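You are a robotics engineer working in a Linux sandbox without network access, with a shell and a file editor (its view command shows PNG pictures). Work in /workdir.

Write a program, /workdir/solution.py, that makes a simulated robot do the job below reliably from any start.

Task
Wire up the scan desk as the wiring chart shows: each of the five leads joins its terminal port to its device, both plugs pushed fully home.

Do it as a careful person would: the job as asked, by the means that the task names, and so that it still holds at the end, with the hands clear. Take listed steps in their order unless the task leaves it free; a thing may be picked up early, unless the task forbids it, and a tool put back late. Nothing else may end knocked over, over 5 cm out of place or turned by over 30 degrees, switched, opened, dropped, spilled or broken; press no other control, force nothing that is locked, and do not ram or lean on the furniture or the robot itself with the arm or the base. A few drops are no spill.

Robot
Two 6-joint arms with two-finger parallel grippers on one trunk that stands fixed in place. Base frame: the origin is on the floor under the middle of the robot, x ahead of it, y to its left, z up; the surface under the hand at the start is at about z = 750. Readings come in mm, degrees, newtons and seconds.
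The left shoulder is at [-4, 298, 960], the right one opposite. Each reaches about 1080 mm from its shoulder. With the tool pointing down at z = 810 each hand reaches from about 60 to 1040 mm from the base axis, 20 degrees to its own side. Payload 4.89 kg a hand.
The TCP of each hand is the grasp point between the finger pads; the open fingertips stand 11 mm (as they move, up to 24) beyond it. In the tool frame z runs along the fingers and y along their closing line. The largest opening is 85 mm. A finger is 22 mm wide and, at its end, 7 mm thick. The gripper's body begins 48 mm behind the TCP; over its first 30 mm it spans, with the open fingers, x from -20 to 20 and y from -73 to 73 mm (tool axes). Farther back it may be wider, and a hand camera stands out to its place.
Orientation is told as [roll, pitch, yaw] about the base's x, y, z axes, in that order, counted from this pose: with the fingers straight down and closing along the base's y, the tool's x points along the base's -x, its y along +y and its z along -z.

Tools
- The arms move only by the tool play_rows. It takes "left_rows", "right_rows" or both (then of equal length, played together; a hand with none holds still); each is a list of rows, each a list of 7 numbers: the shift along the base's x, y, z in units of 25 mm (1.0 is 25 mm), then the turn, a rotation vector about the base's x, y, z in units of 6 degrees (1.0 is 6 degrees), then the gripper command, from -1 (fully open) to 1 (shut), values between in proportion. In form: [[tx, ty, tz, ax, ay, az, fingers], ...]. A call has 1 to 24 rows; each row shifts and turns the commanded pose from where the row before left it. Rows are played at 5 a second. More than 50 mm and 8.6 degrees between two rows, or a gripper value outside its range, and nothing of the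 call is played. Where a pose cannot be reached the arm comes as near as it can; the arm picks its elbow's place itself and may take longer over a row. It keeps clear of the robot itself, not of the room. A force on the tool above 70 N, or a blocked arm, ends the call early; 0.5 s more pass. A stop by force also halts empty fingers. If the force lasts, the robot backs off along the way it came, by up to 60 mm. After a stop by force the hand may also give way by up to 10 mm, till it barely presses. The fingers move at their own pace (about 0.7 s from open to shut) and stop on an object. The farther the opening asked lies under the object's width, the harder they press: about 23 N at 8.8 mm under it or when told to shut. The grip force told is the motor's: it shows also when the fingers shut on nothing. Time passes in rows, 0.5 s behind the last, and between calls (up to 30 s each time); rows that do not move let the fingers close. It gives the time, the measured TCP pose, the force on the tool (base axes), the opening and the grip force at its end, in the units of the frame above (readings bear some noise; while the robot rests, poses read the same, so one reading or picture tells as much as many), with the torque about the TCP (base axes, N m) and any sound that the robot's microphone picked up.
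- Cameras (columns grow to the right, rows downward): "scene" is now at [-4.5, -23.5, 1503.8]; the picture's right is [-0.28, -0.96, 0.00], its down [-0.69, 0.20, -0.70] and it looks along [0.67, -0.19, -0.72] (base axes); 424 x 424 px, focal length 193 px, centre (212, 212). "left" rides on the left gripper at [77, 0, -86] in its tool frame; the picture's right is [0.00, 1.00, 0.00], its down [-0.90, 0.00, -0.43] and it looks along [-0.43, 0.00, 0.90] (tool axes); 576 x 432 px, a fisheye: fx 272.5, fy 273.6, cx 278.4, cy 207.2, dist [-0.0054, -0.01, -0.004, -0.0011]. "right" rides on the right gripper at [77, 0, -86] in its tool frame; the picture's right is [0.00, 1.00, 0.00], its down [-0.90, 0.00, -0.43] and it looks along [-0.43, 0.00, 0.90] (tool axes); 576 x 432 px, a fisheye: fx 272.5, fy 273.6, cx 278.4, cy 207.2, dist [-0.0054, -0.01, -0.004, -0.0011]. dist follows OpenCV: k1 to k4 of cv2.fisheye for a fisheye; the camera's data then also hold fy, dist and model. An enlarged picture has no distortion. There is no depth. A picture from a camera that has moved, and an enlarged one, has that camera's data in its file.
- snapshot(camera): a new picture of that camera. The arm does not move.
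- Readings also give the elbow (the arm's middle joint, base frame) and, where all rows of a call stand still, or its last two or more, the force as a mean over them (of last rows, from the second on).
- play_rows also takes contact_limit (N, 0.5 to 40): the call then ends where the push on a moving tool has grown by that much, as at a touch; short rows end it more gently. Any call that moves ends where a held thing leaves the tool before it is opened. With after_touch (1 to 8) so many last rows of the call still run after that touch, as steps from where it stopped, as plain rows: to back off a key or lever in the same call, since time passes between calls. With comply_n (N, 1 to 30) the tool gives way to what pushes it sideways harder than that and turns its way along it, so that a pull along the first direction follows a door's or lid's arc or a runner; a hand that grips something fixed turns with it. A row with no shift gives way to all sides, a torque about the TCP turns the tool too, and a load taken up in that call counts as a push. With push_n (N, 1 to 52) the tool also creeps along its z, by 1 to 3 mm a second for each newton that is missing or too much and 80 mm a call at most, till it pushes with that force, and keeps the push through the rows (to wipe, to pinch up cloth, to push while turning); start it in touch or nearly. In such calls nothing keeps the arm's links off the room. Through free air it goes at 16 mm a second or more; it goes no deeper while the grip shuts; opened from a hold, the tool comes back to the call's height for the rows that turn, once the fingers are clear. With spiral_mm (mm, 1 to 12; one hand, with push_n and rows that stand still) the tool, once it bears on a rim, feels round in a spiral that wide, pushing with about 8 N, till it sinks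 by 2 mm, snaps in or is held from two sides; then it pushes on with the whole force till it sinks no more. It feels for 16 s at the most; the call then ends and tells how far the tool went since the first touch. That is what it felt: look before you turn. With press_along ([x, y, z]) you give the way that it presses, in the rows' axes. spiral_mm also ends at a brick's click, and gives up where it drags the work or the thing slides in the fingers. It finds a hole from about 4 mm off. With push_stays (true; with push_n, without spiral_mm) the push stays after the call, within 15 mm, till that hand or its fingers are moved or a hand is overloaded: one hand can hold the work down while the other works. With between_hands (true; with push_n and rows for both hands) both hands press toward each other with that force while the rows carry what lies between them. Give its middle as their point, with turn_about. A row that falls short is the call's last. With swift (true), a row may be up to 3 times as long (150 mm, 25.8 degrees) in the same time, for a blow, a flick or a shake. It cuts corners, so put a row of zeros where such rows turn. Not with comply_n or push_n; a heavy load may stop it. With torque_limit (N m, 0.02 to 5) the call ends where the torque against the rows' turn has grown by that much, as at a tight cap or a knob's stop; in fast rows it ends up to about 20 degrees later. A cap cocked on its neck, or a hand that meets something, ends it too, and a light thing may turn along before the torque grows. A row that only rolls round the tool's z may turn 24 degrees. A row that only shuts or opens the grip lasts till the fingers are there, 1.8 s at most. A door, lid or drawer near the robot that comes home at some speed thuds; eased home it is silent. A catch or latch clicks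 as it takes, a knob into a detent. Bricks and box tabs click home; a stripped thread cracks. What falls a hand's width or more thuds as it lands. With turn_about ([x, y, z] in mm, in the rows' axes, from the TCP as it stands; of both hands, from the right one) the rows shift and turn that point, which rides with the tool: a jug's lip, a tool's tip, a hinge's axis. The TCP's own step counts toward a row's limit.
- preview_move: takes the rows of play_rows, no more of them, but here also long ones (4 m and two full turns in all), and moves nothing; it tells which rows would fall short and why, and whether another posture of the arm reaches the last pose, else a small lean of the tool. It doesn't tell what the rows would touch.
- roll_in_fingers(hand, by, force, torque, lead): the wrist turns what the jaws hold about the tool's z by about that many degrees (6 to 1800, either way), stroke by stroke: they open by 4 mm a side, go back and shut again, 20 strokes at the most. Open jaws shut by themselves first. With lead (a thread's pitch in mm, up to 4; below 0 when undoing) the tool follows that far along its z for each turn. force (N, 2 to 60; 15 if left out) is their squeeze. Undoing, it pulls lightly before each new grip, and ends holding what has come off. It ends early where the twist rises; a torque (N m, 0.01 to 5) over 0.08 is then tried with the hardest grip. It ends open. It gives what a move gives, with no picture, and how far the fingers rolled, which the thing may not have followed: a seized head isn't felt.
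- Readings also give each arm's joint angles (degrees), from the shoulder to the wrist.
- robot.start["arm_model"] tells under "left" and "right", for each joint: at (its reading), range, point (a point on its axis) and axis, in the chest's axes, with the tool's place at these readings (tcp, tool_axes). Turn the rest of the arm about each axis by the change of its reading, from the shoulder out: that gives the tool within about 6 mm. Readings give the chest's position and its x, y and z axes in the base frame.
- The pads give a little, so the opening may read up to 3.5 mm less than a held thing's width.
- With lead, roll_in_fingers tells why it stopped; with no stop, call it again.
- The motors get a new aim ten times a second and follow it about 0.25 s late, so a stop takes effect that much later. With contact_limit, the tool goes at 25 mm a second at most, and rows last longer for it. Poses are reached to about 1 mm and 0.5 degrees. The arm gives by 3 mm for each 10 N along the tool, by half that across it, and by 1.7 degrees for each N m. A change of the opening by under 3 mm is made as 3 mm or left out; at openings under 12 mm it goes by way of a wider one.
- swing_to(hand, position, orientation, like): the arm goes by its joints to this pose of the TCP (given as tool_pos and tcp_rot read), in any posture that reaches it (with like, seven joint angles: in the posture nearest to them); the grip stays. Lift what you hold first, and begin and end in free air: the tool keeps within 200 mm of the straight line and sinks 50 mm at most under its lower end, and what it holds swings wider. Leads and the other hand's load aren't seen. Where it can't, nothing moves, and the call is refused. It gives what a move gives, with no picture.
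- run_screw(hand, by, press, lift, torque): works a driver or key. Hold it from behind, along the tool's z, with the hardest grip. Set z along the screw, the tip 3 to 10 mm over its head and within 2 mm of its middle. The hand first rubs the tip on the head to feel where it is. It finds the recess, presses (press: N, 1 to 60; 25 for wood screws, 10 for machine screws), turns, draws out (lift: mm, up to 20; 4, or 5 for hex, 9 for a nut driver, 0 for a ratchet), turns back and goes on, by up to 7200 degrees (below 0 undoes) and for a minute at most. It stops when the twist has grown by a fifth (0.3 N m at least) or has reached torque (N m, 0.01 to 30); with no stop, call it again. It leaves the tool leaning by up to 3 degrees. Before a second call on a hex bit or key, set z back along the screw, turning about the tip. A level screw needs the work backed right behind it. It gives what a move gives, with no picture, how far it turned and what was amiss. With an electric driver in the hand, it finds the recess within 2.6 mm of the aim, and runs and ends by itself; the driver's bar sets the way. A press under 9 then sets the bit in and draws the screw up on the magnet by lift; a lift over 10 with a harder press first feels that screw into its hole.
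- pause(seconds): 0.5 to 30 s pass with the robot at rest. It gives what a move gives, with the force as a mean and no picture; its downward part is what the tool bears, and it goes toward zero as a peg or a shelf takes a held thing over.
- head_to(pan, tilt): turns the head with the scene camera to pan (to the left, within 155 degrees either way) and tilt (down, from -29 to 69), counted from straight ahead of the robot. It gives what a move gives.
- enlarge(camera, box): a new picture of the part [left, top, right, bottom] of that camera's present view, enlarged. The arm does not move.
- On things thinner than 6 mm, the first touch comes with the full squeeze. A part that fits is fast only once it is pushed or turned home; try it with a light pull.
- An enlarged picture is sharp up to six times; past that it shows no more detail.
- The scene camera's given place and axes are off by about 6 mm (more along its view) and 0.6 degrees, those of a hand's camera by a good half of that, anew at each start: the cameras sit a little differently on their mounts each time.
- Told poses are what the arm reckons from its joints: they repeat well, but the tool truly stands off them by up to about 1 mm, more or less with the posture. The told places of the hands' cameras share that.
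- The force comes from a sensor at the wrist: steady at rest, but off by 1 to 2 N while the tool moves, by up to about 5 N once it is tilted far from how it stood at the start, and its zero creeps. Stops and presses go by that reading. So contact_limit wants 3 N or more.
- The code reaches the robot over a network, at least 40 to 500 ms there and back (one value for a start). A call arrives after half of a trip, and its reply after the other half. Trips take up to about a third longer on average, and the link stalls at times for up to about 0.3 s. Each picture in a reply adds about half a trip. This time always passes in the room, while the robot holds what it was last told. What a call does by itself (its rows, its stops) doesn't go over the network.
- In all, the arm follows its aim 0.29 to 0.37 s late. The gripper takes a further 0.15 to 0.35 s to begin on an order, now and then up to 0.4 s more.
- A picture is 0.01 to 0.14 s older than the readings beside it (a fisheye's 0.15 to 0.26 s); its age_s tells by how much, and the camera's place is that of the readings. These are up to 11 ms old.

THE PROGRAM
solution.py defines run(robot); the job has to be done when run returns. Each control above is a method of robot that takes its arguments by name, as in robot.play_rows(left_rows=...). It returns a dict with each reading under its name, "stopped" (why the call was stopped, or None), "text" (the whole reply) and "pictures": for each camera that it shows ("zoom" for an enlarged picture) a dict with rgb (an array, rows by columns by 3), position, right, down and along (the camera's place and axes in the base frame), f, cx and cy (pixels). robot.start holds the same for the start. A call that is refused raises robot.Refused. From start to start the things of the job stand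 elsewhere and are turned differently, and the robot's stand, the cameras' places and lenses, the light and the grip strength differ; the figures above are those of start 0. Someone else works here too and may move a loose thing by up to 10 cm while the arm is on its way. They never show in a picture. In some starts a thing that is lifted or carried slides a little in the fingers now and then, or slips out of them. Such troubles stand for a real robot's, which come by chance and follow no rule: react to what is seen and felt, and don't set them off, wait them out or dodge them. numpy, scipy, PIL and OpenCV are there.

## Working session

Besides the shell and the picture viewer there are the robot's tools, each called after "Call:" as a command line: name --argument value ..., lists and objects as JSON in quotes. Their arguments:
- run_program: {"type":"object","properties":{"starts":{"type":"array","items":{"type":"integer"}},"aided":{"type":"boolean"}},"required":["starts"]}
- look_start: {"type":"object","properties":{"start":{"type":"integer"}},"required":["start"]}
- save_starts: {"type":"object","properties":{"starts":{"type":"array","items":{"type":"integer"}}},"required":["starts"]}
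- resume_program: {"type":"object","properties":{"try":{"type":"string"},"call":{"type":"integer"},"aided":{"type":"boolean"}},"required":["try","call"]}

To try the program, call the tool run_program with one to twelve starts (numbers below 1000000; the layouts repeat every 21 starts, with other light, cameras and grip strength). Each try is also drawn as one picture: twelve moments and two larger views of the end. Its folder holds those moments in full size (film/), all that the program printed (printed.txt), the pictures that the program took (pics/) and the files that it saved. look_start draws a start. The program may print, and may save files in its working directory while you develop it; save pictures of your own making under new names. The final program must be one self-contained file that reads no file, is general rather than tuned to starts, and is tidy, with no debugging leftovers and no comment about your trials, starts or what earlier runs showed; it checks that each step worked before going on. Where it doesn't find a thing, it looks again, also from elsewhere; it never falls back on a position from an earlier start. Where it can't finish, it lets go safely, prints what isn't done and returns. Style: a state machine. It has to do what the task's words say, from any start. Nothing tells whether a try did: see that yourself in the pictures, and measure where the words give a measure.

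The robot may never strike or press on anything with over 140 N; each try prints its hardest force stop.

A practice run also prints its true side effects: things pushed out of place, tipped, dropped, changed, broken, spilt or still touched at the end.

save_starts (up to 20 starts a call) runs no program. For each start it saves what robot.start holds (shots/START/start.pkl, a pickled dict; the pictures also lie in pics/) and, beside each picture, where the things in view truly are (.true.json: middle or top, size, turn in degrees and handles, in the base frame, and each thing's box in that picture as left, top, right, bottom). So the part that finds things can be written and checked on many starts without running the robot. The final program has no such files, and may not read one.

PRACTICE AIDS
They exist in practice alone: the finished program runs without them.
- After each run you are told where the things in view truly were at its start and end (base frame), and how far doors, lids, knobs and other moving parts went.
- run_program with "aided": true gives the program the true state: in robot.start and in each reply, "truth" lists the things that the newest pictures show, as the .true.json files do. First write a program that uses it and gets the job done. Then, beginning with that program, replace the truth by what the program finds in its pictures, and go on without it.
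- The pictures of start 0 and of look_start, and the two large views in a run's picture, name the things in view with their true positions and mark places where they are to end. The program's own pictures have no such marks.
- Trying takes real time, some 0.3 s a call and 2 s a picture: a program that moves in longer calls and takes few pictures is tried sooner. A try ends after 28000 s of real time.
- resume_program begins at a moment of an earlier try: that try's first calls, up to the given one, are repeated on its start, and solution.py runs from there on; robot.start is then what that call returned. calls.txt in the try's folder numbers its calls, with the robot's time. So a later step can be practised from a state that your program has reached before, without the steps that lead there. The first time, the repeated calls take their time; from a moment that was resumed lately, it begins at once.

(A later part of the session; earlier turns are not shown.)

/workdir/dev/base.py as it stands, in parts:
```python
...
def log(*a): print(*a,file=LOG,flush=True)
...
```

Call:
run_program --starts '[22,33,41,37]' --aided true

```text
start 22: the program ran to its end; ended at 1101 s after 602 calls; force stops 0; side effects: none; picture: runs/020_start22/film.png
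truly, at the start (base frame, mm): green lead middle [662.0, 104.0, 752.0]; green plug middle [804.0, 98.0, 755.0], turned -106.0 degrees; green plug middle [786.0, 34.0, 755.0], turned -106.0 degrees; blue lead middle [675.0, -154.0, 752.0]; blue plug middle [799.0, -82.0, 755.0], turned -72.0 degrees; blue plug middle [816.0, -146.0, 755.0], turned -75.0 degrees; red lead middle [690.0, -293.0, 752.0]; red plug middle [806.0, -227.0, 755.0], turned -76.0 degrees; red plug middle [842.0, -290.0, 755.0], turned -79.0 degrees; yellow lead middle [724.0, -439.0, 752.0]; yellow plug middle [868.0, -445.0, 756.0], turned -106.0 degrees; yellow plug middle [850.0, -509.0, 756.0], turned -106.0 degrees; purple lead middle [683.0, -609.0, 752.0]; purple plug middle [828.0, -612.0, 755.0], turned -104.0 degrees; purple plug middle [811.0, -676.0, 755.0], turned -105.0 degrees
truly, at the end (base frame, mm): green lead middle [777.0, -83.0, 770.0]; green plug middle [900.0, 75.0, 792.0], turned -90.0 degrees; green plug middle [901.0, -235.0, 793.0], turned -90.0 degrees; blue lead middle [764.0, -138.0, 767.0]; blue plug middle [901.0, -70.0, 793.0], turned -90.0 degrees; blue plug middle [901.0, -190.0, 793.0], turned -90.0 degrees; red lead middle [773.0, -400.0, 769.0]; red plug middle [900.0, -280.0, 793.0], turned -90.0 degrees; red plug middle [900.0, -460.0, 793.0], turned -90.0 degrees; yellow lead middle [771.0, -431.0, 766.0]; yellow plug middle [902.0, -325.0, 793.0], turned -90.0 degrees; yellow plug middle [903.0, -567.0, 793.0], turned -90.0 degrees; purple lead middle [780.0, -536.0, 769.0]; purple plug middle [903.0, -370.0, 793.0], turned -90.0 degrees; purple plug middle [903.0, -692.0, 793.0], turned -90.0 degrees

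start 33: the program ran to its end; ended at 1334 s after 896 calls; force stops 0; side effects: none; picture: runs/020_start33/film.png
truly, at the start (base frame, mm): green lead middle [697.0, 90.0, 752.0]; green plug middle [839.0, 87.0, 755.0], turned -104.0 degrees; green plug middle [823.0, 23.0, 755.0], turned -105.0 degrees; blue lead middle [714.0, -82.0, 752.0]; blue plug middle [851.0, -118.0, 755.0], turned -118.0 degrees; blue plug middle [820.0, -177.0, 755.0], turned -118.0 degrees; red lead middle [727.0, -283.0, 753.0]; red plug middle [867.0, -257.0, 755.0], turned -92.0 degrees; red plug middle [865.0, -322.0, 755.0], turned -93.0 degrees; yellow lead middle [733.0, -413.0, 752.0]; yellow plug middle [872.0, -374.0, 756.0], turned -94.0 degrees; yellow plug middle [873.0, -440.0, 756.0], turned -89.0 degrees; purple lead middle [683.0, -630.0, 752.0]; purple plug middle [787.0, -529.0, 755.0], turned -59.0 degrees; purple plug middle [821.0, -586.0, 755.0], turned -59.0 degrees
truly, at the end (base frame, mm): green lead middle [777.0, -78.0, 770.0]; green plug middle [900.0, 75.0, 792.0], turned -90.0 degrees; green plug middle [900.0, -235.0, 793.0], turned -90.0 degrees; blue lead middle [764.0, -135.0, 767.0]; blue plug middle [900.0, -70.0, 793.0], turned -90.0 degrees; blue plug middle [900.0, -190.0, 793.0], turned -90.0 degrees; red lead middle [765.0, -375.0, 767.0]; red plug middle [900.0, -280.0, 793.0], turned -90.0 degrees; yellow lead middle [763.0, -498.0, 765.0]; yellow plug middle [902.0, -325.0, 793.0], turned -90.0 degrees; yellow plug middle [764.0, -718.0, 758.0], turned 64.0 degrees; purple lead middle [779.0, -530.0, 770.0]; purple plug middle [903.0, -370.0, 793.0], turned -90.0 degrees; purple plug middle [903.0, -692.0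, 793.0], turned -90.0 degrees
shift_plug: the lead is no longer where it was
take: the fingers are 12.8 mm apart, which is not the plug's width
shift_plug: the plug can't be laid free
shift_plug: the plug can't be laid free
shift_plug: the plug can't be laid free
shift_plug: the plug can't be laid free
Not done: 1 plug(s) of the lead in row 4 of the chart are not seen to be home.

start 41: the program ran to its end; ended at 887 s after 611 calls; force stops 0; side effects: none; picture: runs/020_start41/film.png
truly, at the start (base frame, mm): green lead middle [717.0, -14.0, 752.0]; green plug middle [839.0, 56.0, 755.0], turned -76.0 degrees; green plug middle [861.0, -7.0, 755.0], turned -74.0 degrees; blue lead middle [729.0, -42.0, 754.0]; blue plug middle [869.0, -65.0, 755.0], turned -111.0 degrees; blue plug middle [847.0, -114.0, 755.0], turned -100.0 degrees; red lead middle [723.0, -310.0, 752.0]; red plug middle [814.0, -201.0, 755.0], turned -53.0 degrees; red plug middle [854.0, -254.0, 755.0], turned -53.0 degrees; yellow lead middle [676.0, -478.0, 752.0]; yellow plug middle [817.0, -444.0, 756.0], turned -90.0 degrees; yellow plug middle [817.0, -510.0, 756.0], turned -89.0 degrees; purple lead middle [655.0, -553.0, 754.0]; purple plug middle [790.0, -584.0, 755.0], turned -118.0 degrees; purple plug middle [774.0, -646.0, 755.0], turned -110.0 degrees
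truly, at the end (base frame, mm): green lead middle [777.0, -78.0, 769.0]; green plug middle [900.0, 75.0, 792.0], turned -90.0 degrees; green plug middle [900.0, -235.0, 793.0], turned -90.0 degrees; blue lead middle [764.0, -140.0, 766.0]; blue plug middle [900.0, -70.0, 793.0], turned -90.0 degrees; blue plug middle [900.0, -190.0, 792.0], turned -90.0 degrees; red lead middle [769.0, -391.0, 768.0]; yellow lead middle [769.0, -433.0, 767.0]; yellow plug middle [903.0, -325.0, 793.0], turned -90.0 degrees; yellow plug middle [902.0, -567.0, 793.0], turned -90.0 degrees; purple lead middle [780.0, -535.0, 769.0]; purple plug middle [903.0, -370.0, 793.0], turned -90.0 degrees; purple plug middle [903.0, -692.0, 793.0], turned -90.0 degrees

start 37: the program ran to its end; ended at 1108 s after 654 calls; force stops 0; side effects: none; picture: runs/020_start37/film.png
truly, at the start (base frame, mm): green lead middle [589.0, 1.0, 748.0]; green plug middle [715.0, 65.0, 755.0], turned -77.0 degrees; green plug middle [731.0, 1.0, 755.0], turned -77.0 degrees; blue lead middle [650.0, -131.0, 754.0]; blue plug middle [783.0, -88.0, 755.0], turned -83.0 degrees; blue plug middle [793.0, -153.0, 755.0], turned -89.0 degrees; red lead middle [719.0, -140.0, 752.0]; red plug middle [857.0, -137.0, 755.0], turned -104.0 degrees; red plug middle [850.0, -203.0, 755.0], turned -101.0 degrees; yellow lead middle [673.0, -414.0, 752.0]; yellow plug middle [817.0, -408.0, 756.0], turned -101.0 degrees; yellow plug middle [804.0, -473.0, 756.0], turned -101.0 degrees; purple lead middle [725.0, -576.0, 752.0]; purple plug middle [868.0, -556.0, 755.0], turned -95.0 degrees; purple plug middle [862.0, -622.0, 755.0], turned -95.0 degrees
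truly, at the end (base frame, mm): green lead middle [778.0, -79.0, 769.0]; green plug middle [900.0, 75.0, 792.0], turned -90.0 degrees; green plug middle [901.0, -235.0, 793.0], turned -90.0 degrees; blue lead middle [775.0, -172.0, 769.0]; blue plug middle [901.0, -70.0, 793.0], turned -90.0 degrees; blue plug middle [900.0, -190.0, 793.0], turned -89.0 degrees; red lead middle [767.0, -354.0, 769.0]; red plug middle [900.0, -280.0, 793.0], turned -90.0 degrees; red plug middle [900.0, -460.0, 793.0], turned -90.0 degrees; yellow lead middle [773.0, -441.0, 767.0]; yellow plug middle [903.0, -325.0, 793.0], turned -90.0 degrees; yellow plug middle [902.0, -567.0, 792.0], turned -90.0 degrees; purple lead middle [786.0, -510.0, 766.0]; purple plug middle [903.0, -370.0, 793.0], turned -90.0 degrees; purple plug middle [903.0, -692.0, 793.0], turned -91.0 degrees
```

```bash
cd /workdir && python dev/sum.py 020; cat dev/show.py
```

```text
##### 020_start22
 
  86 s1 v25 (812 -79 755 h18 0.89) t(0.8,2) a(0.3,0) c1:0.0/.00 c1:0.0/.00 c1:-6.2/.02  s7 
 216 s4 v47 (820 -221 755 h33 0.89) t(0.6,2) a(0.3,0) c4:-4.9/.90 AGAIN ok  s2 
 375 s9 v70 (823 -680 756 h-14 0.89) t(0.7,1) a(0.2,0) c9:-5.4/.81 AGAIN ok  s6  s1 SEARCH 
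 599 s5 v102 (879 -449 756 h-16 0.88) shift@-57c7> v106 (842 -447 756 h-13 0.89) shift@-43c9L> v110 (816 -454 756 h-23 0.87) shift@-87c10> v114 (764 -396 756 h-53 0.91) shift@-18c0> v118 (666 -531 756 h-86 0.90) t(1.3,4) a(0.1,0) c5:-4.6/.91 AGAIN ok  s8 SEARCH  s3 
 985 s0 v152 (817 104 755 h51 0.89) t(0.7,2) a(0.4,0) c0:-4.3/.91 AGAIN ok c c c c c c c c c c END 1101
##### 020_start33
 
  67 s1 v25 (864 -125 755 h-28 0.90) t(0.3,2) a(0.2,1) c1:-0.9/.05 c1:0.0/.00 c1:-4.8/.11  s2 
 171 s9 v47 (831 -580 756 h31 0.89) t(0.1,1) a(0.1,0) c9:-5.6/.81 AGAIN ok  s7 
 296 s4 v70 (881 -256 755 h9 0.90) t(0.2,2) a(0.1,0) c4:-4.8/.90 AGAIN ok  s6  s1 SEARCH 
 466 s5 v102 (884 -375 756 h-3 0.87) shift@-89c10> v106 (805 -352 756 h-1 0.90) t(0.6,2) a(0.2,0) c5:-5.3/.91 AGAIN ok 
 574 s8 v121 (885 -440 756 h1 0.86) shift@-43c10L> v125 (753 -614 759 r46 p16 h-49 0.89) shift@-111c14> !!the lead is no longer where it was 
 630 s8 v132 (752 -614 761 r41 p17 h-49 0.89) shift@-43c13L> v136 (689 -559 756 h-73 0.87) !!the fingers are 12.8 mm apart, which is no 
 686 s8 v142 (689 -558 758 r90 p-0 h-73 0.91) shift@-6c1L> v146 (710 -614 758 r90 p1 h-66 0.91) shift@-22c1L> v150 (696 -652 757 r90 p-0 h-59 0.91) shift@-6c1L> v154 (734 -656 757 r90 p1 h-44 0.93) shift@-22c1L> v158 (748 -690 757 r90 p0 h-37 0.92) !!the plug can't be laid free 
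 809 s8 v164 (748 -690 757 r90 p0 h-36 0.91) shift@-2c2L> v168 (675 -626 758 r90 p1 h-62 0.91) shift@-26c2L> v172 (721 -644 758 r90 p0 h-37 0.91) shift@-2c2L> v176 (735 -672 758 r90 p-0 h-35 0.91) shift@-2c2L> v180 (774 -679 757 r90 p0 h-26 0.91) !!the plug can't be laid free 
 930 s8 v186 (774 -679 758 r90 p0 h-26 0.92) shift@-18Hc2L> v190 (716 -655 758 r90 p0 h-45 0.92) shift@-10Hc2L> v194 (742 -682 757 r90 p-0 h-32 0.92) shift@-10Hc2L> v198 (775 -682 758 r98 p1 h-17 0.90) shift@-30Hc2> v202 (769 -730 757 r90 p1 h-27 0.92) !!the plug can't be laid free 
1052 s8 v208 (769 -730 757 r90 p0 h-27 0.91) shift@-6Hc2L> v212 (691 -638 758 r90 p0 h-51 0.90) shift@-22Hc2L> v216 (724 -654 758 r98 p1 h-36 0.91) shift@-6Hc2L> v220 (751 -682 757 r90 p-0 h-26 0.92) shift@-6Hc2L> v224 (775 -724 758 r90 p-0 h-26 0.91) !!the plug can't be laid free SEARCH 
1183 s0 v233 (853 84 755 h-14 0.90) t(1.0,1) a(0.2,0) c0:-6.1/.91 AGAIN ok  s3 c c c c c c c c c END 1333
##### 020_start37
 
  75 s9 v24 (874 -623 756 h-5 0.89) t(0.8,1) a(0.0,0) c9:-6.0/.81 AGAIN ok  s6 
 227 s1 v47 (796 -87 755 h8 0.90) shift@2c1> v51 (816 -66 755 h2 0.91) t(0.7,2) a(0.0,0) c1:-1.4/.14 c1:-4.5/.01 c1:-3.5/.04  s7 
 375 s2 v73 (819 -180 755 h2 0.90) shift@-6c0> v77 (818 -217 755 h-16 0.91) shift@-6c0> v81 (837 -258 755 h-26 0.90) ok 
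 488 s4 v89 (876 -121 755 h48 0.89) t(0.9,2) a(0.1,0) c4:-5.1/.91 AGAIN ok  s1 SEARCH 
 641 s5 v113 (829 -410 756 h-11 0.92) shift@2c6L> v117 (823 -340 756 h1 0.90) shift@-72c8> v121 (782 -339 756 h-10 0.90) shift@-30c1> v125 (823 -312 756 h6 0.90) t(0.9,2) a(0.3,0) c5:-5.3/.90 AGAIN ok 
 827 s8 v140 (816 -476 756 h-11 0.90) shift@-103c13L> v144 (715 -508 756 h11 0.90) ok SEARCH 
 929 s0 v155 (728 68 755 h13 0.90) t(1.2,3) a(0.1,0) c0:-4.5/.91 AGAIN ok  s3 c c c c c c c c c c END 1107
##### 020_start41
  s7 
 117 s4 v32 (825 -193 755 h37 0.89) t(1.1,2) a(0.6,0) c4:-5.1/.90 AGAIN ok  s2 
 248 s1 v55 (882 -70 755 h-23 0.89) t(1.2,2) a(0.1,0) c1:-5.2/.91 AGAIN ok 
 330 s6 v70 (799 -590 756 h-28 0.89) t(1.0,2) a(0.3,0) NOSNAP[15.4 0.4 -1.0] c6:-4.0/.90 AGAIN ok 
 427 s9 v85 (782 -654 756 h-50 0.90) t(1.2,2) a(0.2,0) c9:-6.4/.82 AGAIN t(0.8,5) a(0.9,3) OK[17.0 0.4 -0.0] SEARCH 
 511 s5 v101 (828 -443 756 h-0 0.89) shift@-164c18> v105 (737 -405 756 h-28 0.90) shift@-10c0> v109 (808 -343 756 h-19 0.90) t(1.6,3) a(0.2,0) c5:-5.1/.90 AGAIN ok 
 651 s8 v124 (779 -492 756 h-35 0.90) shift@-10c1L> v128 (799 -514 756 h-39 0.90) t(1.5,3) a(0.1,0) OK[11.5 0.2 1.2] SEARCH 
 734 s0 v139 (852 60 755 h14 0.89) t(1.0,2) a(0.3,0) c0:-5.9/.91 AGAIN ok  s3 c c c c c c c c c c END 887
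import sys; sys.path.insert(0,'/workdir/dev')
from rv import *
r=Run(sys.argv[1]); ns=[int(a) for a in sys.argv[2:]]
ims=[]
for n in ns:
    im=r.view(n).rgb.copy(); cv2.putText(im,str(n),(5,25),0,0.9,(255,255,0),2); ims.append(im)
sheet(ims,min(len(ims),3),'/tmp/o.png',min(1,1400/(min(len(ims),3)*ims[0].shape[1])))
```

```bash
cd /workdir && python dev/show.py 020_start33 121 125 136 142 143 146 && grep -n "v142\|wide 142" -A62 runs/020_start33/log.txt | cut -c1-200 | head -90
```

```text
793:   wide 142 ['(689.2 -558.5 756.5 | 0.0 0.0 -76.0)']
794-    . 692.10 r 6 p [726.0 -517.7 875.5] e [0.4 0.2 -0.3] F [0.0 1.0 0.2] w 50.00 
795-   fit 143 (688.8 -558.2 757.7 | 90.0 -0.1 -72.7) 0.91
796-      truth yellow plug err [-0.1 1.2 -0.3] hd -75.00 tilt 90 [750.0, 766.0]
797-   cover [] [0, 0] [True, True]
798-    . 694.40 r 6 p [667.4 -459.8 985.3] e [-0.5 -0.3 0.2] F [0.7 0.7 0.5] w 50.00 
799-   cover [] [0, 0] [True, True]
800-== shift_plug 8
801-   spot 30.41 (692.4 -585.0 756.5 | 0.0 0.0 -25.0) roll 50.00
802-   holds 110 lean [-20.5 0.0] take -6.00 cost 1.76 0.00
803-    . 698.30 r 7 p [681.0 -532.2 834.4] e [0.4 -0.1 0.4] F [0.3 0.7 1.1] w 50.00 
804-   hover 145 13.69
805-    . 700.00 r 4 p [680.7 -533.0 830.3] e [-0.3 0.4 0.1] F [1.1 0.7 0.5] w 19.60 
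806-    . 702.90 r 11 p [686.5 -550.0 782.5] e [0.4 -0.3 -0.7] F [0.6 1.0 0.7] w 19.60 
807-    . 704.40 r 4 p [687.3 -552.2 776.8] e [0.6 -0.5 -0.8] F [0.4 1.0 0.4] w 20.00 
808-    . 705.90 r 2 p [687.4 -552.2 776.9] e [0.7 -0.5 -0.7] F [0.6 0.9 0.9] w 13.20 
809-    . 710.10 r 17 p [677.0 -597.5 782.4] e [0.2 0.3 -0.7] F [2.4 -2.4 -0.9] w 13.20 
810-    . 711.60 r 4 p [677.2 -597.4 776.2] e [0.2 0.1 4.6] F [2.9 -2.1 -0.3] w 13.20 stopped in row 4 (right hand): the force on the tool changed by as much as was asked; the commanded pose now l
811-    . 713.10 r 2 p [677.2 -597.5 777.1] e [0.2 0.0 0.9] F [2.2 -2.0 2.0] w 22.00 
812-    . 714.40 r 3 p [649.3 -619.8 803.8] e [-0.0 0.3 0.2] F [2.2 -2.4 -1.3] w 22.00 
813-== inspect 8
814-    . 716.90 r 9 p [635.2 -625.3 977.7] e [0.3 -0.6 -0.5] F [1.2 -0.7 -0.3] w 50.00 
815-   4 0.96 (711.0 -615.1 756.5 | 0.0 0.0 -68.0)
816-   wide 146 ['(711.0 -615.1 756.5 | 0.0 0.0 -68.0)']
817-    . 719.70 r 8 p [742.4 -575.4 876.0] e [0.0 0.7 0.2] F [0.2 0.6 0.0] w 50.00 
818-   fit 147 (710.0 -614.1 757.6 | 90.0 1.4 -66.0) 0.91
819-      truth yellow plug err [-1.3 0.8 -0.1] hd 205.00 tilt 87 [749.0, 767.0]
820-   cover [] [0, 0] [True, True]
821-    . 721.90 r 6 p [679.7 -519.4 986.9] e [-0.1 -0.5 -0.3] F [1.2 0.5 -0.1] w 50.00 
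822-   cover [] [0, 0] [True, True]
823-== shift_plug 8
824-   spot 34.96 (711.0 -633.3 756.5 | 0.0 0.0 -25.0) roll -50.00
825-   holds 110 lean [-20.5 0.0] take -22.00 cost 1.76 0.00
826-    . 726.00 r 7 p [692.6 -574.6 834.0] e [0.2 -0.0 0.0] F [0.8 1.0 0.4] w 50.00 
827-   hover 149 13.32
828-    . 727.60 r 4 p [692.0 -575.7 830.1] e [-0.9 0.1 -0.1] F [1.1 0.9 0.5] w 20.00 
829-    . 730.50 r 11 p [700.3 -591.5 783.3] e [0.4 -0.0 0.1] F [0.6 0.7 0.2] w 20.00 
830-    . 732.10 r 4 p [700.6 -593.6 777.8] e [-0.1 -0.3 0.2] F [0.7 1.6 0.6] w 20.00 
831-    . 733.80 r 2 p [700.6 -593.6 777.8] e [-0.1 -0.3 0.2] F [0.8 1.4 0.9] w 12.80 
832-    . 737.70 r 16 p [693.7 -613.6 783.2] e [0.4 0.4 0.1] F [1.5 1.3 -0.3] w 13.20 
833-    . 739.20 r 4 p [693.6 -613.7 776.1] e [-0.1 -0.1 4.5] F [2.2 0.9 0.3] w 13.20 stopped in row 4 (right hand): the force on the tool changed by as much as was asked; the commanded pose now l
834-    . 740.70 r 2 p [693.9 -613.9 777.4] e [0.2 -0.3 1.3] F [1.1 0.5 2.5] w 22.00 
835-    . 742.00 r 3 p [694.0 -577.8 803.3] e [0.4 -0.1 0.0] F [1.2 1.3 -0.6] w 22.00 
836-== inspect 8
837-    . 745.10 r 12 p [652.5 -672.8 978.3] e [-1.0 0.1 0.1] F [1.0 -0.5 -0.1] w 50.00 
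838-   4 0.94 (695.3 -651.5 756.5 | 0.0 0.0 -60.0)
839-   wide 150 ['(695.3 -651.5 756.5 | 0.0 0.0 -60.0)']
840-    . 747.90 r 8 p [722.5 -614.7 876.0] e [0.6 0.1 0.2] F [0.2 0.7 0.7] w 50.00 
841-   fit 151 (695.6 -651.8 757.3 | 90.0 -0.1 -59.2) 0.91
842-      truth yellow plug err [-1.1 0.4 -0.7] hd 231.00 tilt 90 [750.0, 765.0]
843-   cover [] [0, 0] [True, True]
844-    . 750.20 r 6 p [656.1 -561.2 984.3] e [-0.3 -0.0 -0.4] F [0.5 0.5 0.3] w 50.00 
845-   cover [] [0, 0] [True, True]
846-== shift_plug 8
847-   spot 22.80 (727.9 -649.2 756.5 | 0.0 0.0 -25.0) roll 50.00
848-   holds 110 lean [-20.5 0.0] take -6.00 cost 1.76 0.00
849-    . 754.30 r 7 p [681.1 -627.6 833.9] e [-0.4 0.5 -0.1] F [0.8 0.8 -0.1] w 50.00 
850-   hover 153 13.71
851-    . 756.00 r 4 p [682.8 -629.7 831.0] e [0.6 -0.4 0.8] F [1.1 0.8 0.1] w 19.60 
852-    . 758.90 r 11 p [690.4 -644.4 783.3] e [-0.5 -0.4 0.1] F [0.6 0.9 0.2] w 19.60 
853-    . 760.40 r 4 p [691.0 -645.8 777.8] e [-1.0 -0.0 0.2] F [0.9 0.9 0.4] w 19.60 
854-    . 761.90 r 2 p [691.6 -646.1 777.6] e [-0.4 -0.3 0.0] F [0.7 0.6 0.2] w 13.20 
855-    . 765.90 r 16 p [713.7 -661.4 783.3] e [0.2 -0.2 0.2] F [2.1 -2.1 -0.5] w 13.20 
```

View /tmp/o.png

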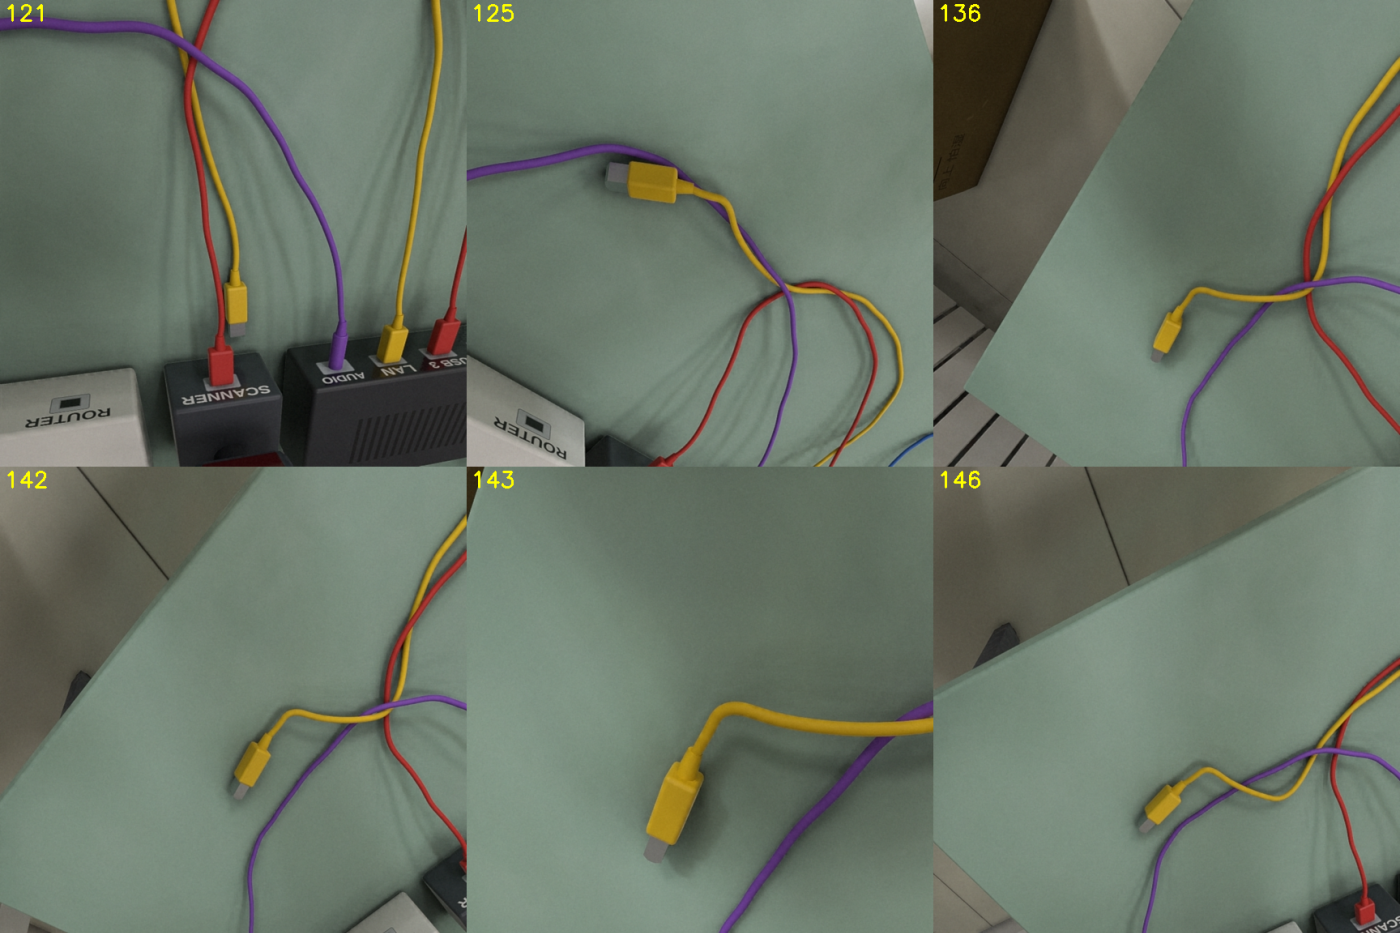

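```bash
cd /workdir && for r in 015 016 017 018 019; do echo "== $r"; python dev/sum.py $r | grep -E "#####|r-?[4-9][0-9]|r1[0-9][0-9]" | grep -B1 -E " r-?[4-9][0-9]| r1[0-9][0-9]" | cut -c1-420; done
```

```text
== 015
== 016
== 017
== 018
== 019
##### 019_start22
 731 s4 v97 (889 -268 758 r90 p1 h45 0.90) shift@-10c3L> v101 (829 -250 758 r90 p0 h17 0.88) shift@-6Hc1> FORCE !!the right arm was stopped: stopped in row   s6 
 867 s4 v116 (860 -246 758 r90 p0 h10 0.92) shift@-18c2L> v120 (787 -272 758 r90 p-0 h-7 0.92) shift@-6Hc1> v124 (829 -266 758 r90 p0 h-0 0.92) shift@-2c2L> v128 (857 -241 759 r99 p3 h3 0.92) shift@-2Hc2> FORCE !!the right arm was stopped: stopped in row  
1010 s4 v135 (869 -152 761 r44 p21 h18 0.70) shift@-6c4L> v139 (843 -134 760 r104 p16 h27 0.92) shift@-6Hc1> POP !!the right arm fell 16 mm short of its aim FORCE !!the right arm was stopped: stopped in row  END 1088
##### 019_start33
 532 s8 v106 (885 -440 756 h0 0.86) shift@-43c13L> v110 (806 -559 758 r90 p0 h8 0.91) shift@-14c0L> v114 (854 -542 757 r90 p10 h8 0.91) shift@-14c0L> v118 (865 -496 758 r88 p11 h31 0.91) shift@-10c1L> v122 (888 -525 759 r94 p11 h30 0.91) !!the plug can't be laid free 
 659 s8 v128 (889 -525 758 r93 p11 h30 0.92) shift@-30Hc3L> v132 (856 -591 757 r90 p4 h11 0.92) shift@-10c1L> v136 (859 -492 757 r90 p8 h45 0.91) shift@-10Hc1> !!the right arm fell 47 mm short of its aim !!the right arm fell 39 mm short of its aim END 741Traceback (most recent call last):
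  File "/workdir/dev/sum.py", line 19, in <module>
    elif l.startswith('   holds'): out+=' shift@'+l.split('take ')[1].split('.')[0]+('H' if l.endswith('8.50') else '')+'c'+l.split('cost ')[1].split('.')[0]+('L' if abs(float(l.split('[')[1].split()[0]))>5 else '')+'>'
                                                                                                                            ~~~~~~~~~~~~~~~~^^^
IndexError: list index out of range
Traceback (most recent call last):
  File "/workdir/dev/sum.py", line 19, in <module>
    elif l.startswith('   holds'): out+=' shift@'+l.split('take ')[1].split('.')[0]+('H' if l.endswith('8.50') else '')+'c'+l.split('cost ')[1].split('.')[0]+('L' if abs(float(l.split('[')[1].split()[0]))>5 else '')+'>'
                                                                                                                                                                          ~~~~~^^^^^^^^^^^^^^^^^^^^^^^^^^^^
ValueError: could not convert string to float: '71,'
```

```bash
cd /workdir && python dev/show.py 020_start33 122 124 126 133 135 137 && sed -n '/wide 121/,/wide 136/p' runs/020_start33/log.txt | cut -c1-170 | head -70; head -5 runs/020_start33/calls.txt | cut -c1-200
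```

```text
   wide 121 ['(884.8 -438.3 756.5 | 0.0 0.0 4.0)']
    . 580.10 r 6 p [874.0 -404.4 876.2] e [0.0 -0.3 0.4] F [1.0 0.5 -0.3] w 50.00 
   fit 122 (884.7 -439.9 756.5 | -0.0 0.0 0.7) 0.86
      truth yellow plug err [-1.3 -0.1 0.5] hd 1.00 tilt 90 [750.0, 763.0]
   cover [2.0] [135, 135] [True, True]
    . 582.30 r 6 p [790.6 -426.0 984.2] e [0.4 -0.4 0.2] F [0.7 0.3 -0.2] w 50.00 
   cover [2.0] [86, 86] [True, True]
== shift_plug 8
   spot 10.62 (785.3 -523.5 756.5 | 0.0 0.0 57.0) roll 0.00
   holds 94 lean [-20.5 -11.7] take -43.81 cost 10.23 0.00
    . 586.90 r 7 p [819.5 -420.6 833.6] e [-0.3 0.5 -0.4] F [1.4 0.8 0.0] w 50.00 
   hover 124 4.17
    . 588.50 r 4 p [821.7 -421.6 830.5] e [0.5 -0.2 0.3] F [1.5 1.1 -0.1] w 14.00 
    . 591.50 r 11 p [836.7 -432.7 784.2] e [-0.5 0.2 -0.0] F [0.9 0.5 0.3] w 14.00 
    . 593.20 r 6 p [839.2 -434.2 778.7] e [-0.9 0.7 2.7] F [1.3 0.2 0.6] w 13.60 stopped in row 6 (right hand): the force on the tool changed by as much as was asked; the
    . 594.20 r 1 p [839.2 -434.1 778.7] e [0.1 0.2 -0.6] F [1.0 0.4 0.0] w 13.60 
    . 595.70 r 2 p [839.2 -434.1 779.0] e [0.0 0.0 0.3] F [1.1 0.2 0.5] w 2.80 
   drag 87
    . 601.30 r 24 p [792.2 -490.1 818.6] e [-0.9 0.5 -0.3] F [2.0 0.4 -0.7] w 2.80 
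    . 605.20 r 16 p [757.2 -560.4 820.8] e [-1.1 0.8 0.1] F [1.0 -0.5 -0.5] w 2.80 
    . 608.80 r 14 p [757.7 -560.8 779.2] e [-0.6 0.4 0.0] F [1.1 -0.8 0.9] w 2.80 
    . 610.30 r 2 p [757.6 -560.8 779.2] e [-0.7 0.4 0.0] F [1.0 -0.3 -0.1] w 15.20 
    . 611.60 r 3 p [741.1 -567.2 819.7] e [-0.6 0.2 -0.9] F [0.9 -0.2 -1.2] w 15.20 
== inspect 8
    . 613.70 r 7 p [795.1 -578.0 978.8] e [-0.2 0.8 0.6] F [-0.6 -1.0 0.4] w 50.40 
   4 0.86 (753.3 -614.2 756.5 | 0.0 0.0 -52.0)
   wide 125 ['(753.3 -614.2 756.5 | 0.0 0.0 -52.0)']
    . 617.80 r 15 p [774.9 -580.9 875.7] e [-0.6 -0.4 -0.1] F [0.1 1.0 0.5] w 50.40 
   fit 126 (753.0 -614.3 758.9 | 45.7 16.2 -49.4) 0.89
      truth yellow plug err [-1.2 0.2 -0.5] hd -64.00 tilt 75 [747.0, 779.0]
   cover [] [85, 85] [True, True]
    . 621.50 r 6 p [704.4 -534.8 1010.4] e [0.2 -0.1 0.3] F [0.4 1.0 -0.1] w 50.40 
   cover [] [92, 92] [True, True]
== shift_plug 8
   spot 15.43 (689.0 -500.1 756.5 | 0.0 0.0 -17.9) roll -0.00
   holds 110 lean [0.0 0.0] take -111.32 cost 14.03 0.00
    . 625.90 r 7 p [720.2 -497.8 855.4] e [-0.1 0.1 -0.6] F [-0.2 -0.3 0.5] w 50.40 
   hover 128 1.26
!! the lead is no longer where it was
== recover 8
== overview 8
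    . 630.20 r 10 p [450.5 -750.1 1100.8] e [0.5 -0.1 0.8] F [0.0 0.2 0.7] w 50.40 
   4 0.60 (753.0 -614.3 758.9 | 45.7 16.2 -49.4)
== choose 8
   lifts []
   choice 8 []
== inspect 8
    . 633.50 r 11 p [762.1 -560.1 984.6] e [0.3 0.4 0.1] F [0.3 0.9 0.3] w 50.40 
   4 0.85 (755.3 -616.8 756.5 | 0.0 0.0 -44.0)
   wide 132 ['(755.3 -616.8 756.5 | 0.0 0.0 -44.0)']
    . 636.00 r 7 p [724.6 -635.6 875.6] e [-0.3 0.5 -0.2] F [1.2 -0.4 -0.7] w 50.40 
   fit 133 (752.4 -613.6 760.7 | 41.0 16.8 -48.9) 0.89
      truth yellow plug err [-1.8 0.8 1.4] hd -64.00 tilt 75 [747.0, 779.0]
   cover [] [71, 71] [True, True]
    . 639.60 r 6 p [681.7 -556.8 1013.3] e [0.4 -0.1 0.6] F [0.6 0.2 -0.6] w 50.40 
   cover [] [82, 82] [True, True]
== shift_plug 8
   spot 29.44 (682.4 -523.6 756.5 | 0.0 0.0 -48.9) roll -0.00
   holds 110 lean [-20.5 0.0] take -43.68 cost 13.94 0.00
    . 644.10 r 7 p [718.2 -562.7 845.0] e [0.7 -0.2 -0.1] F [-0.1 0.8 0.3] w 50.40 
   hover 135 5.42
    . 645.70 r 4 p [719.2 -563.0 840.6] e [-0.3 0.1 -0.8] F [0.6 0.8 0.6] w 14.40 
    . 648.40 r 10 p [726.3 -579.1 794.9] e [-0.3 -0.4 0.5] F [0.5 0.6 0.0] w 14.40 
    . 650.40 r 6 p [727.2 -582.3 786.9] e [-0.7 -0.8 1.0] F [0.5 0.6 0.6] w 14.40 
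    . 651.30 r 1 p [727.0 -581.2 788.6] e [-0.6 -0.3 0.8] F [0.9 0.2 0.1] w 14.40 
    . 652.80 r 2 p [727.0 -582.2 788.9] e [0.0 -1.0 0.3] F [1.3 0.4 0.2] w 2.80 
   drag 0
    . 658.50 r 24 p [662.0 -498.4 798.8] e [-0.9 0.3 -0.7] F [1.2 0.4 -0.3] w 2.80 
    . 659.60 r 2 p [656.2 -491.2 799.0] e [-0.8 0.0 -0.6] F [1.3 0.6 -0.5] w 2.80 
    . 661.70 r 7 p [656.8 -490.9 785.8] e [-0.2 0.3 4.4] F [1.3 0.9 0.9] w 2.80 stopped in row 7 (right hand): the force on the tool changed by as much as was asked; the 
1 1.2 s head_to
2 1.3 s snapshot
3 4.4 s play_rows
4 6.7 s play_rows
5 6.8 s enlarge
```

View /tmp/o.png

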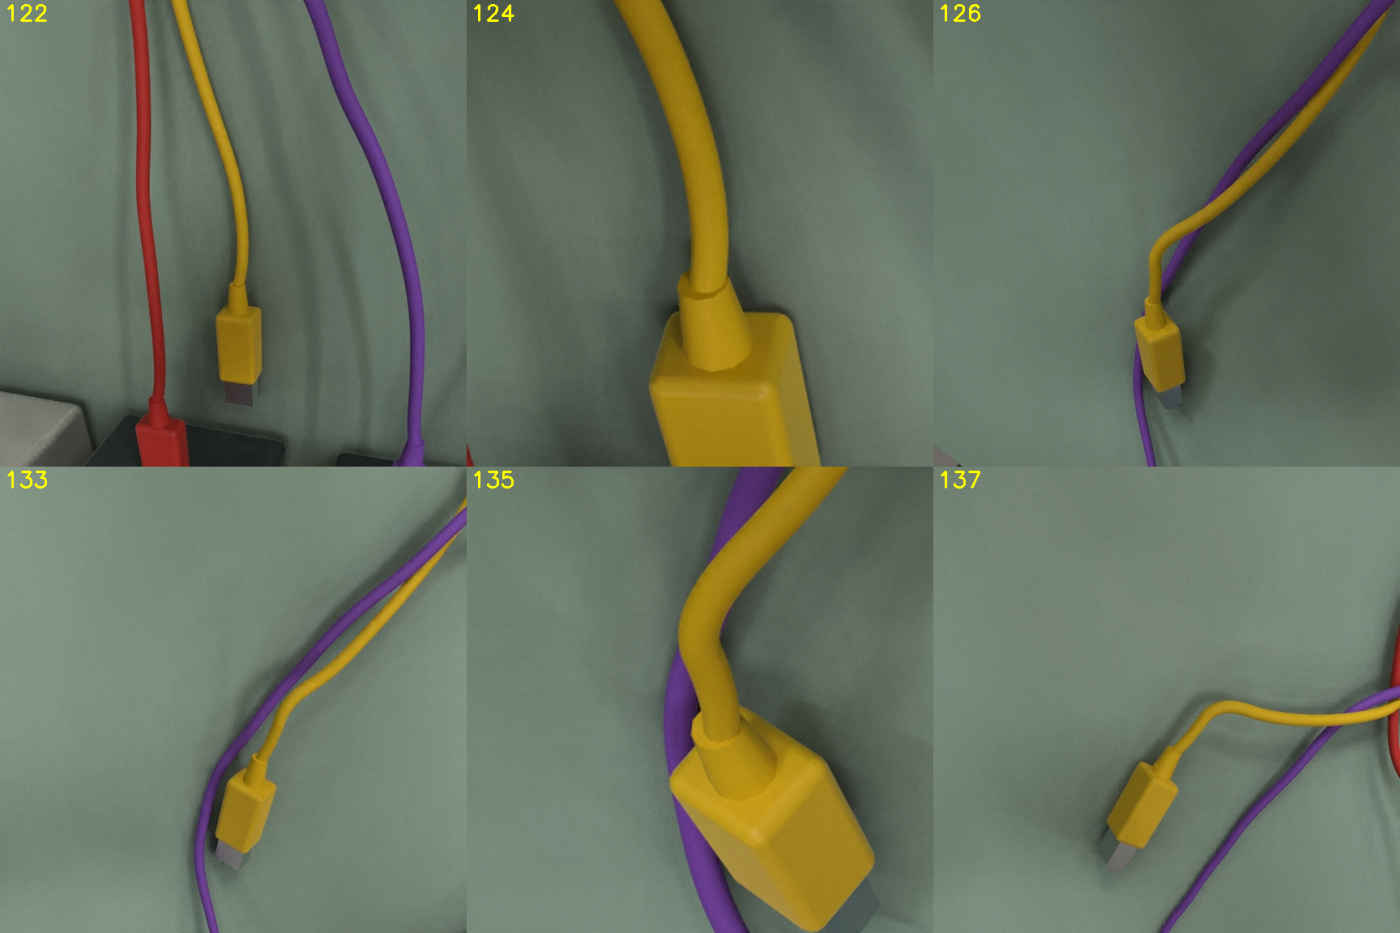

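```bash
cd /workdir && python - <<'E'
import glob,re
for d in sorted(glob.glob('runs/0[12][7890]_*')):
    if not d.startswith(('runs/017','runs/018','runs/019','runs/020')): continue
    L=open(d+'/log.txt').read().splitlines()
    take=None
    for i,l in enumerate(L):
        if l.startswith('   holds'): take=l
        if l.startswith('   drag'):
            nxt=next((m for m in L[i:] if m.startswith('   fit')),'')
            print(d[5:],'take',take.split('take ')[1].split()[0],'lean',take.split('lean ')[1].split(']')[0],'drag',l.split()[1],nxt[3:])
E
cat dev/rv.py; cat dev/base.py | head -40
```

```text
018_start52 take -57.39 lean [-20.5 -0.0 drag 8 fit 126 (834.3 -579.2 755.5 | 0.0 0.0 -33.7) 0.89
018_start60 take -73.59 lean [0.0 0.0 drag 851 fit 103 (847.0 -251.1 755.0 | 0.0 0.0 -18.3) 0.86
018_start60 take -57.60 lean [0.0 0.0 drag 60 fit 107 (732.4 -253.7 755.0 | 0.0 0.0 28.8) 0.90
019_start33 take -88.94 lean [0.0 0.0 drag 52 fit 97 (793.8 -363.6 756.5 | -0.0 0.0 -11.3) 0.90
019_start33 take -43.81 lean [-20.5 -11.7 drag 64 fit 111 (805.8 -559.0 757.6 | 90.0 0.1 8.5) 0.91
019_start37 take -65.13 lean [0.0 0.0 drag 90 fit 104 (754.2 -339.6 756.5 | 0.0 0.0 -14.2) 0.90
019_start41 take -164.16 lean [0.0 0.0 drag 0 fit 100 (738.8 -404.8 756.5 | -0.0 0.0 -33.1) 0.90
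020_start22 take -57.24 lean [0.0 0.0 drag 49 fit 107 (841.6 -447.3 756.5 | -0.0 0.0 -13.2) 0.89
020_start22 take -43.75 lean [-20.5 -11.7 drag 13 fit 111 (816.2 -454.0 756.5 | -0.0 0.0 -23.3) 0.87
020_start22 take -87.73 lean [0.0 0.0 drag 36 fit 115 (764.4 -395.5 756.5 | 0.0 0.0 -53.4) 0.91
020_start33 take -89.13 lean [0.0 0.0 drag 15 fit 107 (804.8 -351.6 756.5 | 0.0 0.0 -1.0) 0.90
020_start33 take -43.81 lean [-20.5 -11.7 drag 87 fit 126 (753.0 -614.3 758.9 | 45.7 16.2 -49.4) 0.89
020_start33 take -43.68 lean [-20.5 0.0 drag 0 fit 137 (688.9 -559.3 756.5 | 0.0 0.0 -72.8) 0.87
020_start37 take -72.84 lean [0.0 0.0 drag 5 fit 122 (782.3 -339.0 756.5 | 0.0 0.0 -9.7) 0.90
020_start37 take -103.92 lean [-20.5 0.0 drag 4 fit 145 (715.3 -508.3 756.5 | -0.0 0.0 10.7) 0.90
020_start41 take -164.41 lean [0.0 0.0 drag 6 fit 106 (737.3 -404.9 756.5 | 0.0 0.0 -28.4) 0.90
# helpers: views of a run by number
import sys,glob,pickle,re,ast; sys.path.insert(0,'/workdir/dev')
from sol import *
np.set_printoptions(precision=2,suppress=True,linewidth=200)
class Run:
    def __init__(s,name):
        s.d='/workdir/runs/'+name+'/'; s.v=pickle.load(open(s.d+'views.pkl','rb'))
        s.files=sorted(glob.glob(s.d+'pics/*_zoom.png'),key=lambda f:int(f.split('/')[-1].split('_')[0]))
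        s.log=open(s.d+'log.txt').read().split('\n')
        l=[x for x in s.log if x.startswith('chart')][-1]
        s.colours=ast.literal_eval(l[l.index('[('):])
    def file(s,n): return s.files[n-1]
    def view(s,n):
        v=View.__new__(View); v.__dict__.update(s.v[n]); v._hsv=None; v._masks={}; v.carrier=getattr(v,'carrier',getattr(v,'tool',None)); v.rgb=cv2.imread(s.files[n-1])[:,:,::-1].copy(); return v
    def lead(s,row):
        c=s.colours; return Lead(row+1,c[row],c[:row]+c[row+1:],KINDS[max(row-2,0)],[])
def plug_of(kind,t):
    a=[float(x) for x in re.findall(r'-?\d+\.\d+',t)]
    return Plug(kind,np.array(a[:3]),turn(*a[3:6]))
def draw(v,plug,im,col=(0,255,255)):
    px=v.project(plug.at(body_corners(plug.kind))); cv2.polylines(im,[cv2.convexHull((px*16).astype(np.int32))],True,col,1,cv2.LINE_AA,4)
def dots(v,pts,im,col):
    for p in v.project(pts): cv2.circle(im,(int(p[0]),int(p[1])),1,col,-1)
def sheet(ims,cols,out,scale=1):
    H=max(i.shape[0] for i in ims); W=max(i.shape[1] for i in ims)
    ims=[cv2.copyMakeBorder(np.ascontiguousarray(i),0,H-i.shape[0],0,W-i.shape[1],0) for i in ims]
    while len(ims)%cols: ims.append(np.zeros_like(ims[0]))
    im=np.vstack([np.hstack(ims[i:i+cols]) for i in range(0,len(ims),cols)])
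    cv2.imwrite(out,cv2.resize(im,None,fx=scale,fy=scale,interpolation=cv2.INTER_AREA)[:,:,::-1])
import numpy as np, cv2, pickle
from scipy.spatial.transform import Rotation as Rot
R0=np.diag([-1.,1,-1])
def rot_of(rpy): return Rot.from_euler('xyz',rpy,degrees=True).as_matrix()@R0
class Rig:
    def __init__(s,robot):
        s.r=robot; s.last=robot.start; s.grip={'left':-1,'right':-1}; s.n=0
    def pose(s,h):
        return np.array(s.last[h+'_tool_pos'],float),rot_of(s.last[h+'_tcp_rot'])
    def move(s,h,p,R,grip=None,step=40,turn=7,**kw):
        if grip is not None: s.grip[h]=grip
        p0,Ra=s.pose(h)
        d=np.array(p,float)-p0; rv=Rot.from_matrix(R@Ra.T).as_rotvec(degrees=True)
        n=int(max(1,np.ceil(np.linalg.norm(d)/step),np.ceil(np.linalg.norm(rv)/turn)))
        row=[*map(float,d/n/25),*map(float,rv/n/6),s.grip[h]]
        while n>0:
            k=min(n,24); n-=k
            s.last=s.r.play_rows(**{h+'_rows':[row]*k},**kw)
            if s.last['stopped']: print('stopped',s.last['stopped']); break
        return s.last
    def keep(s,name,pic):
        pickle.dump({'pic':pic,'read':{k:v for k,v in s.last.items() if k!='pictures'}},open(f'{name}.pkl','wb'))
def project(p,X):
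    v=np.asarray(X,float)-p['position']
    x,y,z=v@p['right'],v@p['down'],v@p['along']
    if p.get('model')=='fisheye':
        r=np.hypot(x,y)+1e-9; t=np.arctan2(r,z); k=p['dist']
        td=t*(1+k[0]*t**2+k[1]*t**4+k[2]*t**6+k[3]*t**8)
        return np.stack([p['cx']+p['f']*td*x/r,p['cy']+p['fy']*td*y/r],-1)
    return np.stack([p['cx']+p['f']*x/z,p['cy']+p.get('fy',p['f'])*y/z],-1)
def ray(p,uv):
    uv=np.asarray(uv,float)
    x=(uv[...,0]-p['cx'])/p['f']; y=(uv[...,1]-p['cy'])/p.get('fy',p['f'])
    if p.get('model')=='fisheye':
        td=np.hypot(x,y)+1e-9; t=td.copy(); k=p['dist']
        for _ in range(8): t=td/(1+k[0]*t**2+k[1]*t**4+k[2]*t**6+k[3]*t**8)
        x,y,z=np.sin(t)*x/td,np.sin(t)*y/td,np.cos(t)
    else: z=np.ones_like(x)
    d=x[...,None]*p['right']+y[...,None]*p['down']+z[...,None]*p['along']
    return d/np.linalg.norm(d,axis=-1,keepdims=True)
```

```bash
cd /workdir && grep -E "^(mounts|chart|head)" runs/020_start33/log.txt; grep -n -E " 68[4-9]\.| 69[0-2]\." runs/020_start33/calls.txt; grep -E "^(mounts|chart|head)" runs/019_start22/log.txt;  grep -n "wide 116" -B6 runs/019_start22/log.txt | cut -c1-150;  grep -n -E " 8[67][0-9]\." runs/019_start22/calls.txt; python dev/show.py 019_start22 97 116 117 
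```

```text
mounts [-3.6 -0.1 0.4 -0.0 -0.2 -0.1] [2.1 3.9 0.7 -0.1 -0.2 0.0] errors [0.5 0.6 0.7] x [914.4 914.4 914.5 914.5 914.7 914.7 914.7 914.5 914.6 914.8] y [75.1 -69.9 -190.0 -235.0 -279.9 -324.9 -369.9 -460.0 -567.1 -692.1] z [792.4 792.5 792.6 792.5 792.4 792.5 792.4 792.5 792.3 792.2]
head [-1.6 -2.9 -7.9 1.1 0.4 -0.0]
chart [2.0 1.0 3.0 0.0 4.0 7.0 5.0 8.0 6.0 9.0] [92.9 95.7 93.9 93.6 92.8 93.4 96.1 92.6 93.7 92.7] [(-136.07542419433594, 0.7088916897773743), (136.62432861328125, 0.5854543447494507), (0.30274996161460876, 0.748663067817688), (39.46865463256836, 0.8517434597015381), (-83.40606689453125, 0.6097166538238525)]
473:473 686.8 s play_rows
474:474 686.9 s enlarge
475:475 687.0 s enlarge
476:476 687.1 s enlarge
477:477 689.7 s play_rows
478:478 689.8 s enlarge
479:479 692.1 s play_rows
480:480 692.1 s enlarge
mounts [1.4 1.2 -3.0 0.2 -0.3 -0.1] [4.1 0.7 0.2 -0.0 -0.1 -0.2] errors [0.2 0.2 0.3] x [914.8 914.7 914.7 914.7 914.7 914.8 914.9 914.8 914.8 915.0] y [74.2 -70.8 -190.9 -235.8 -280.8 -325.7 -370.8 -460.9 -567.7 -692.6] z [792.2 792.3 792.3 792.3 792.3 792.3 792.3 792.4 792.4 792.4]
head [1.5 0.5 7.9 -0.1 -0.3 0.0]
chart [2.0 1.0 3.0 0.0 4.0 7.0 5.0 8.0 6.0 9.0] [83.5 92.7 88.6 91.6 86.8 88.8 89.6 85.6 87.4 89.2] [(-135.2728729248047, 0.7105949521064758), (137.10055541992188, 0.5855646729469299), (0.11889553815126419, 0.7539306282997131), (38.71985626220703, 0.8654025793075562), (-83.5267105102539, 0.619547426700592)]
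794-== choose 6
795-   lifts []
796-   choice 4 []
797-== inspect 4
798-    . 874.70 r 18 p [837.3 -195.4 976.9] e [0.2 -0.0 0.7] F [-0.3 -0.2 0.0] w 50.40  stops so far: 2, the hardest at 70 N
799-   3 0.80 (863.7 -246.1 755.0 | 0.0 0.0 12.0)
800:   wide 116 ['(863.7 -246.1 755.0 | 0.0 0.0 12.0)']
476:476 861.1 s play_rows
477:477 862.5 s head_to
478:478 863.0 s snapshot
479:479 867.3 s play_rows
480:480 867.7 s enlarge
481:481 868.2 s enlarge
482:482 868.9 s enlarge
483:483 874.7 s play_rows
484:484 875.1 s enlarge
485:485 878.1 s play_rows
486:486 878.4 s enlarge
```

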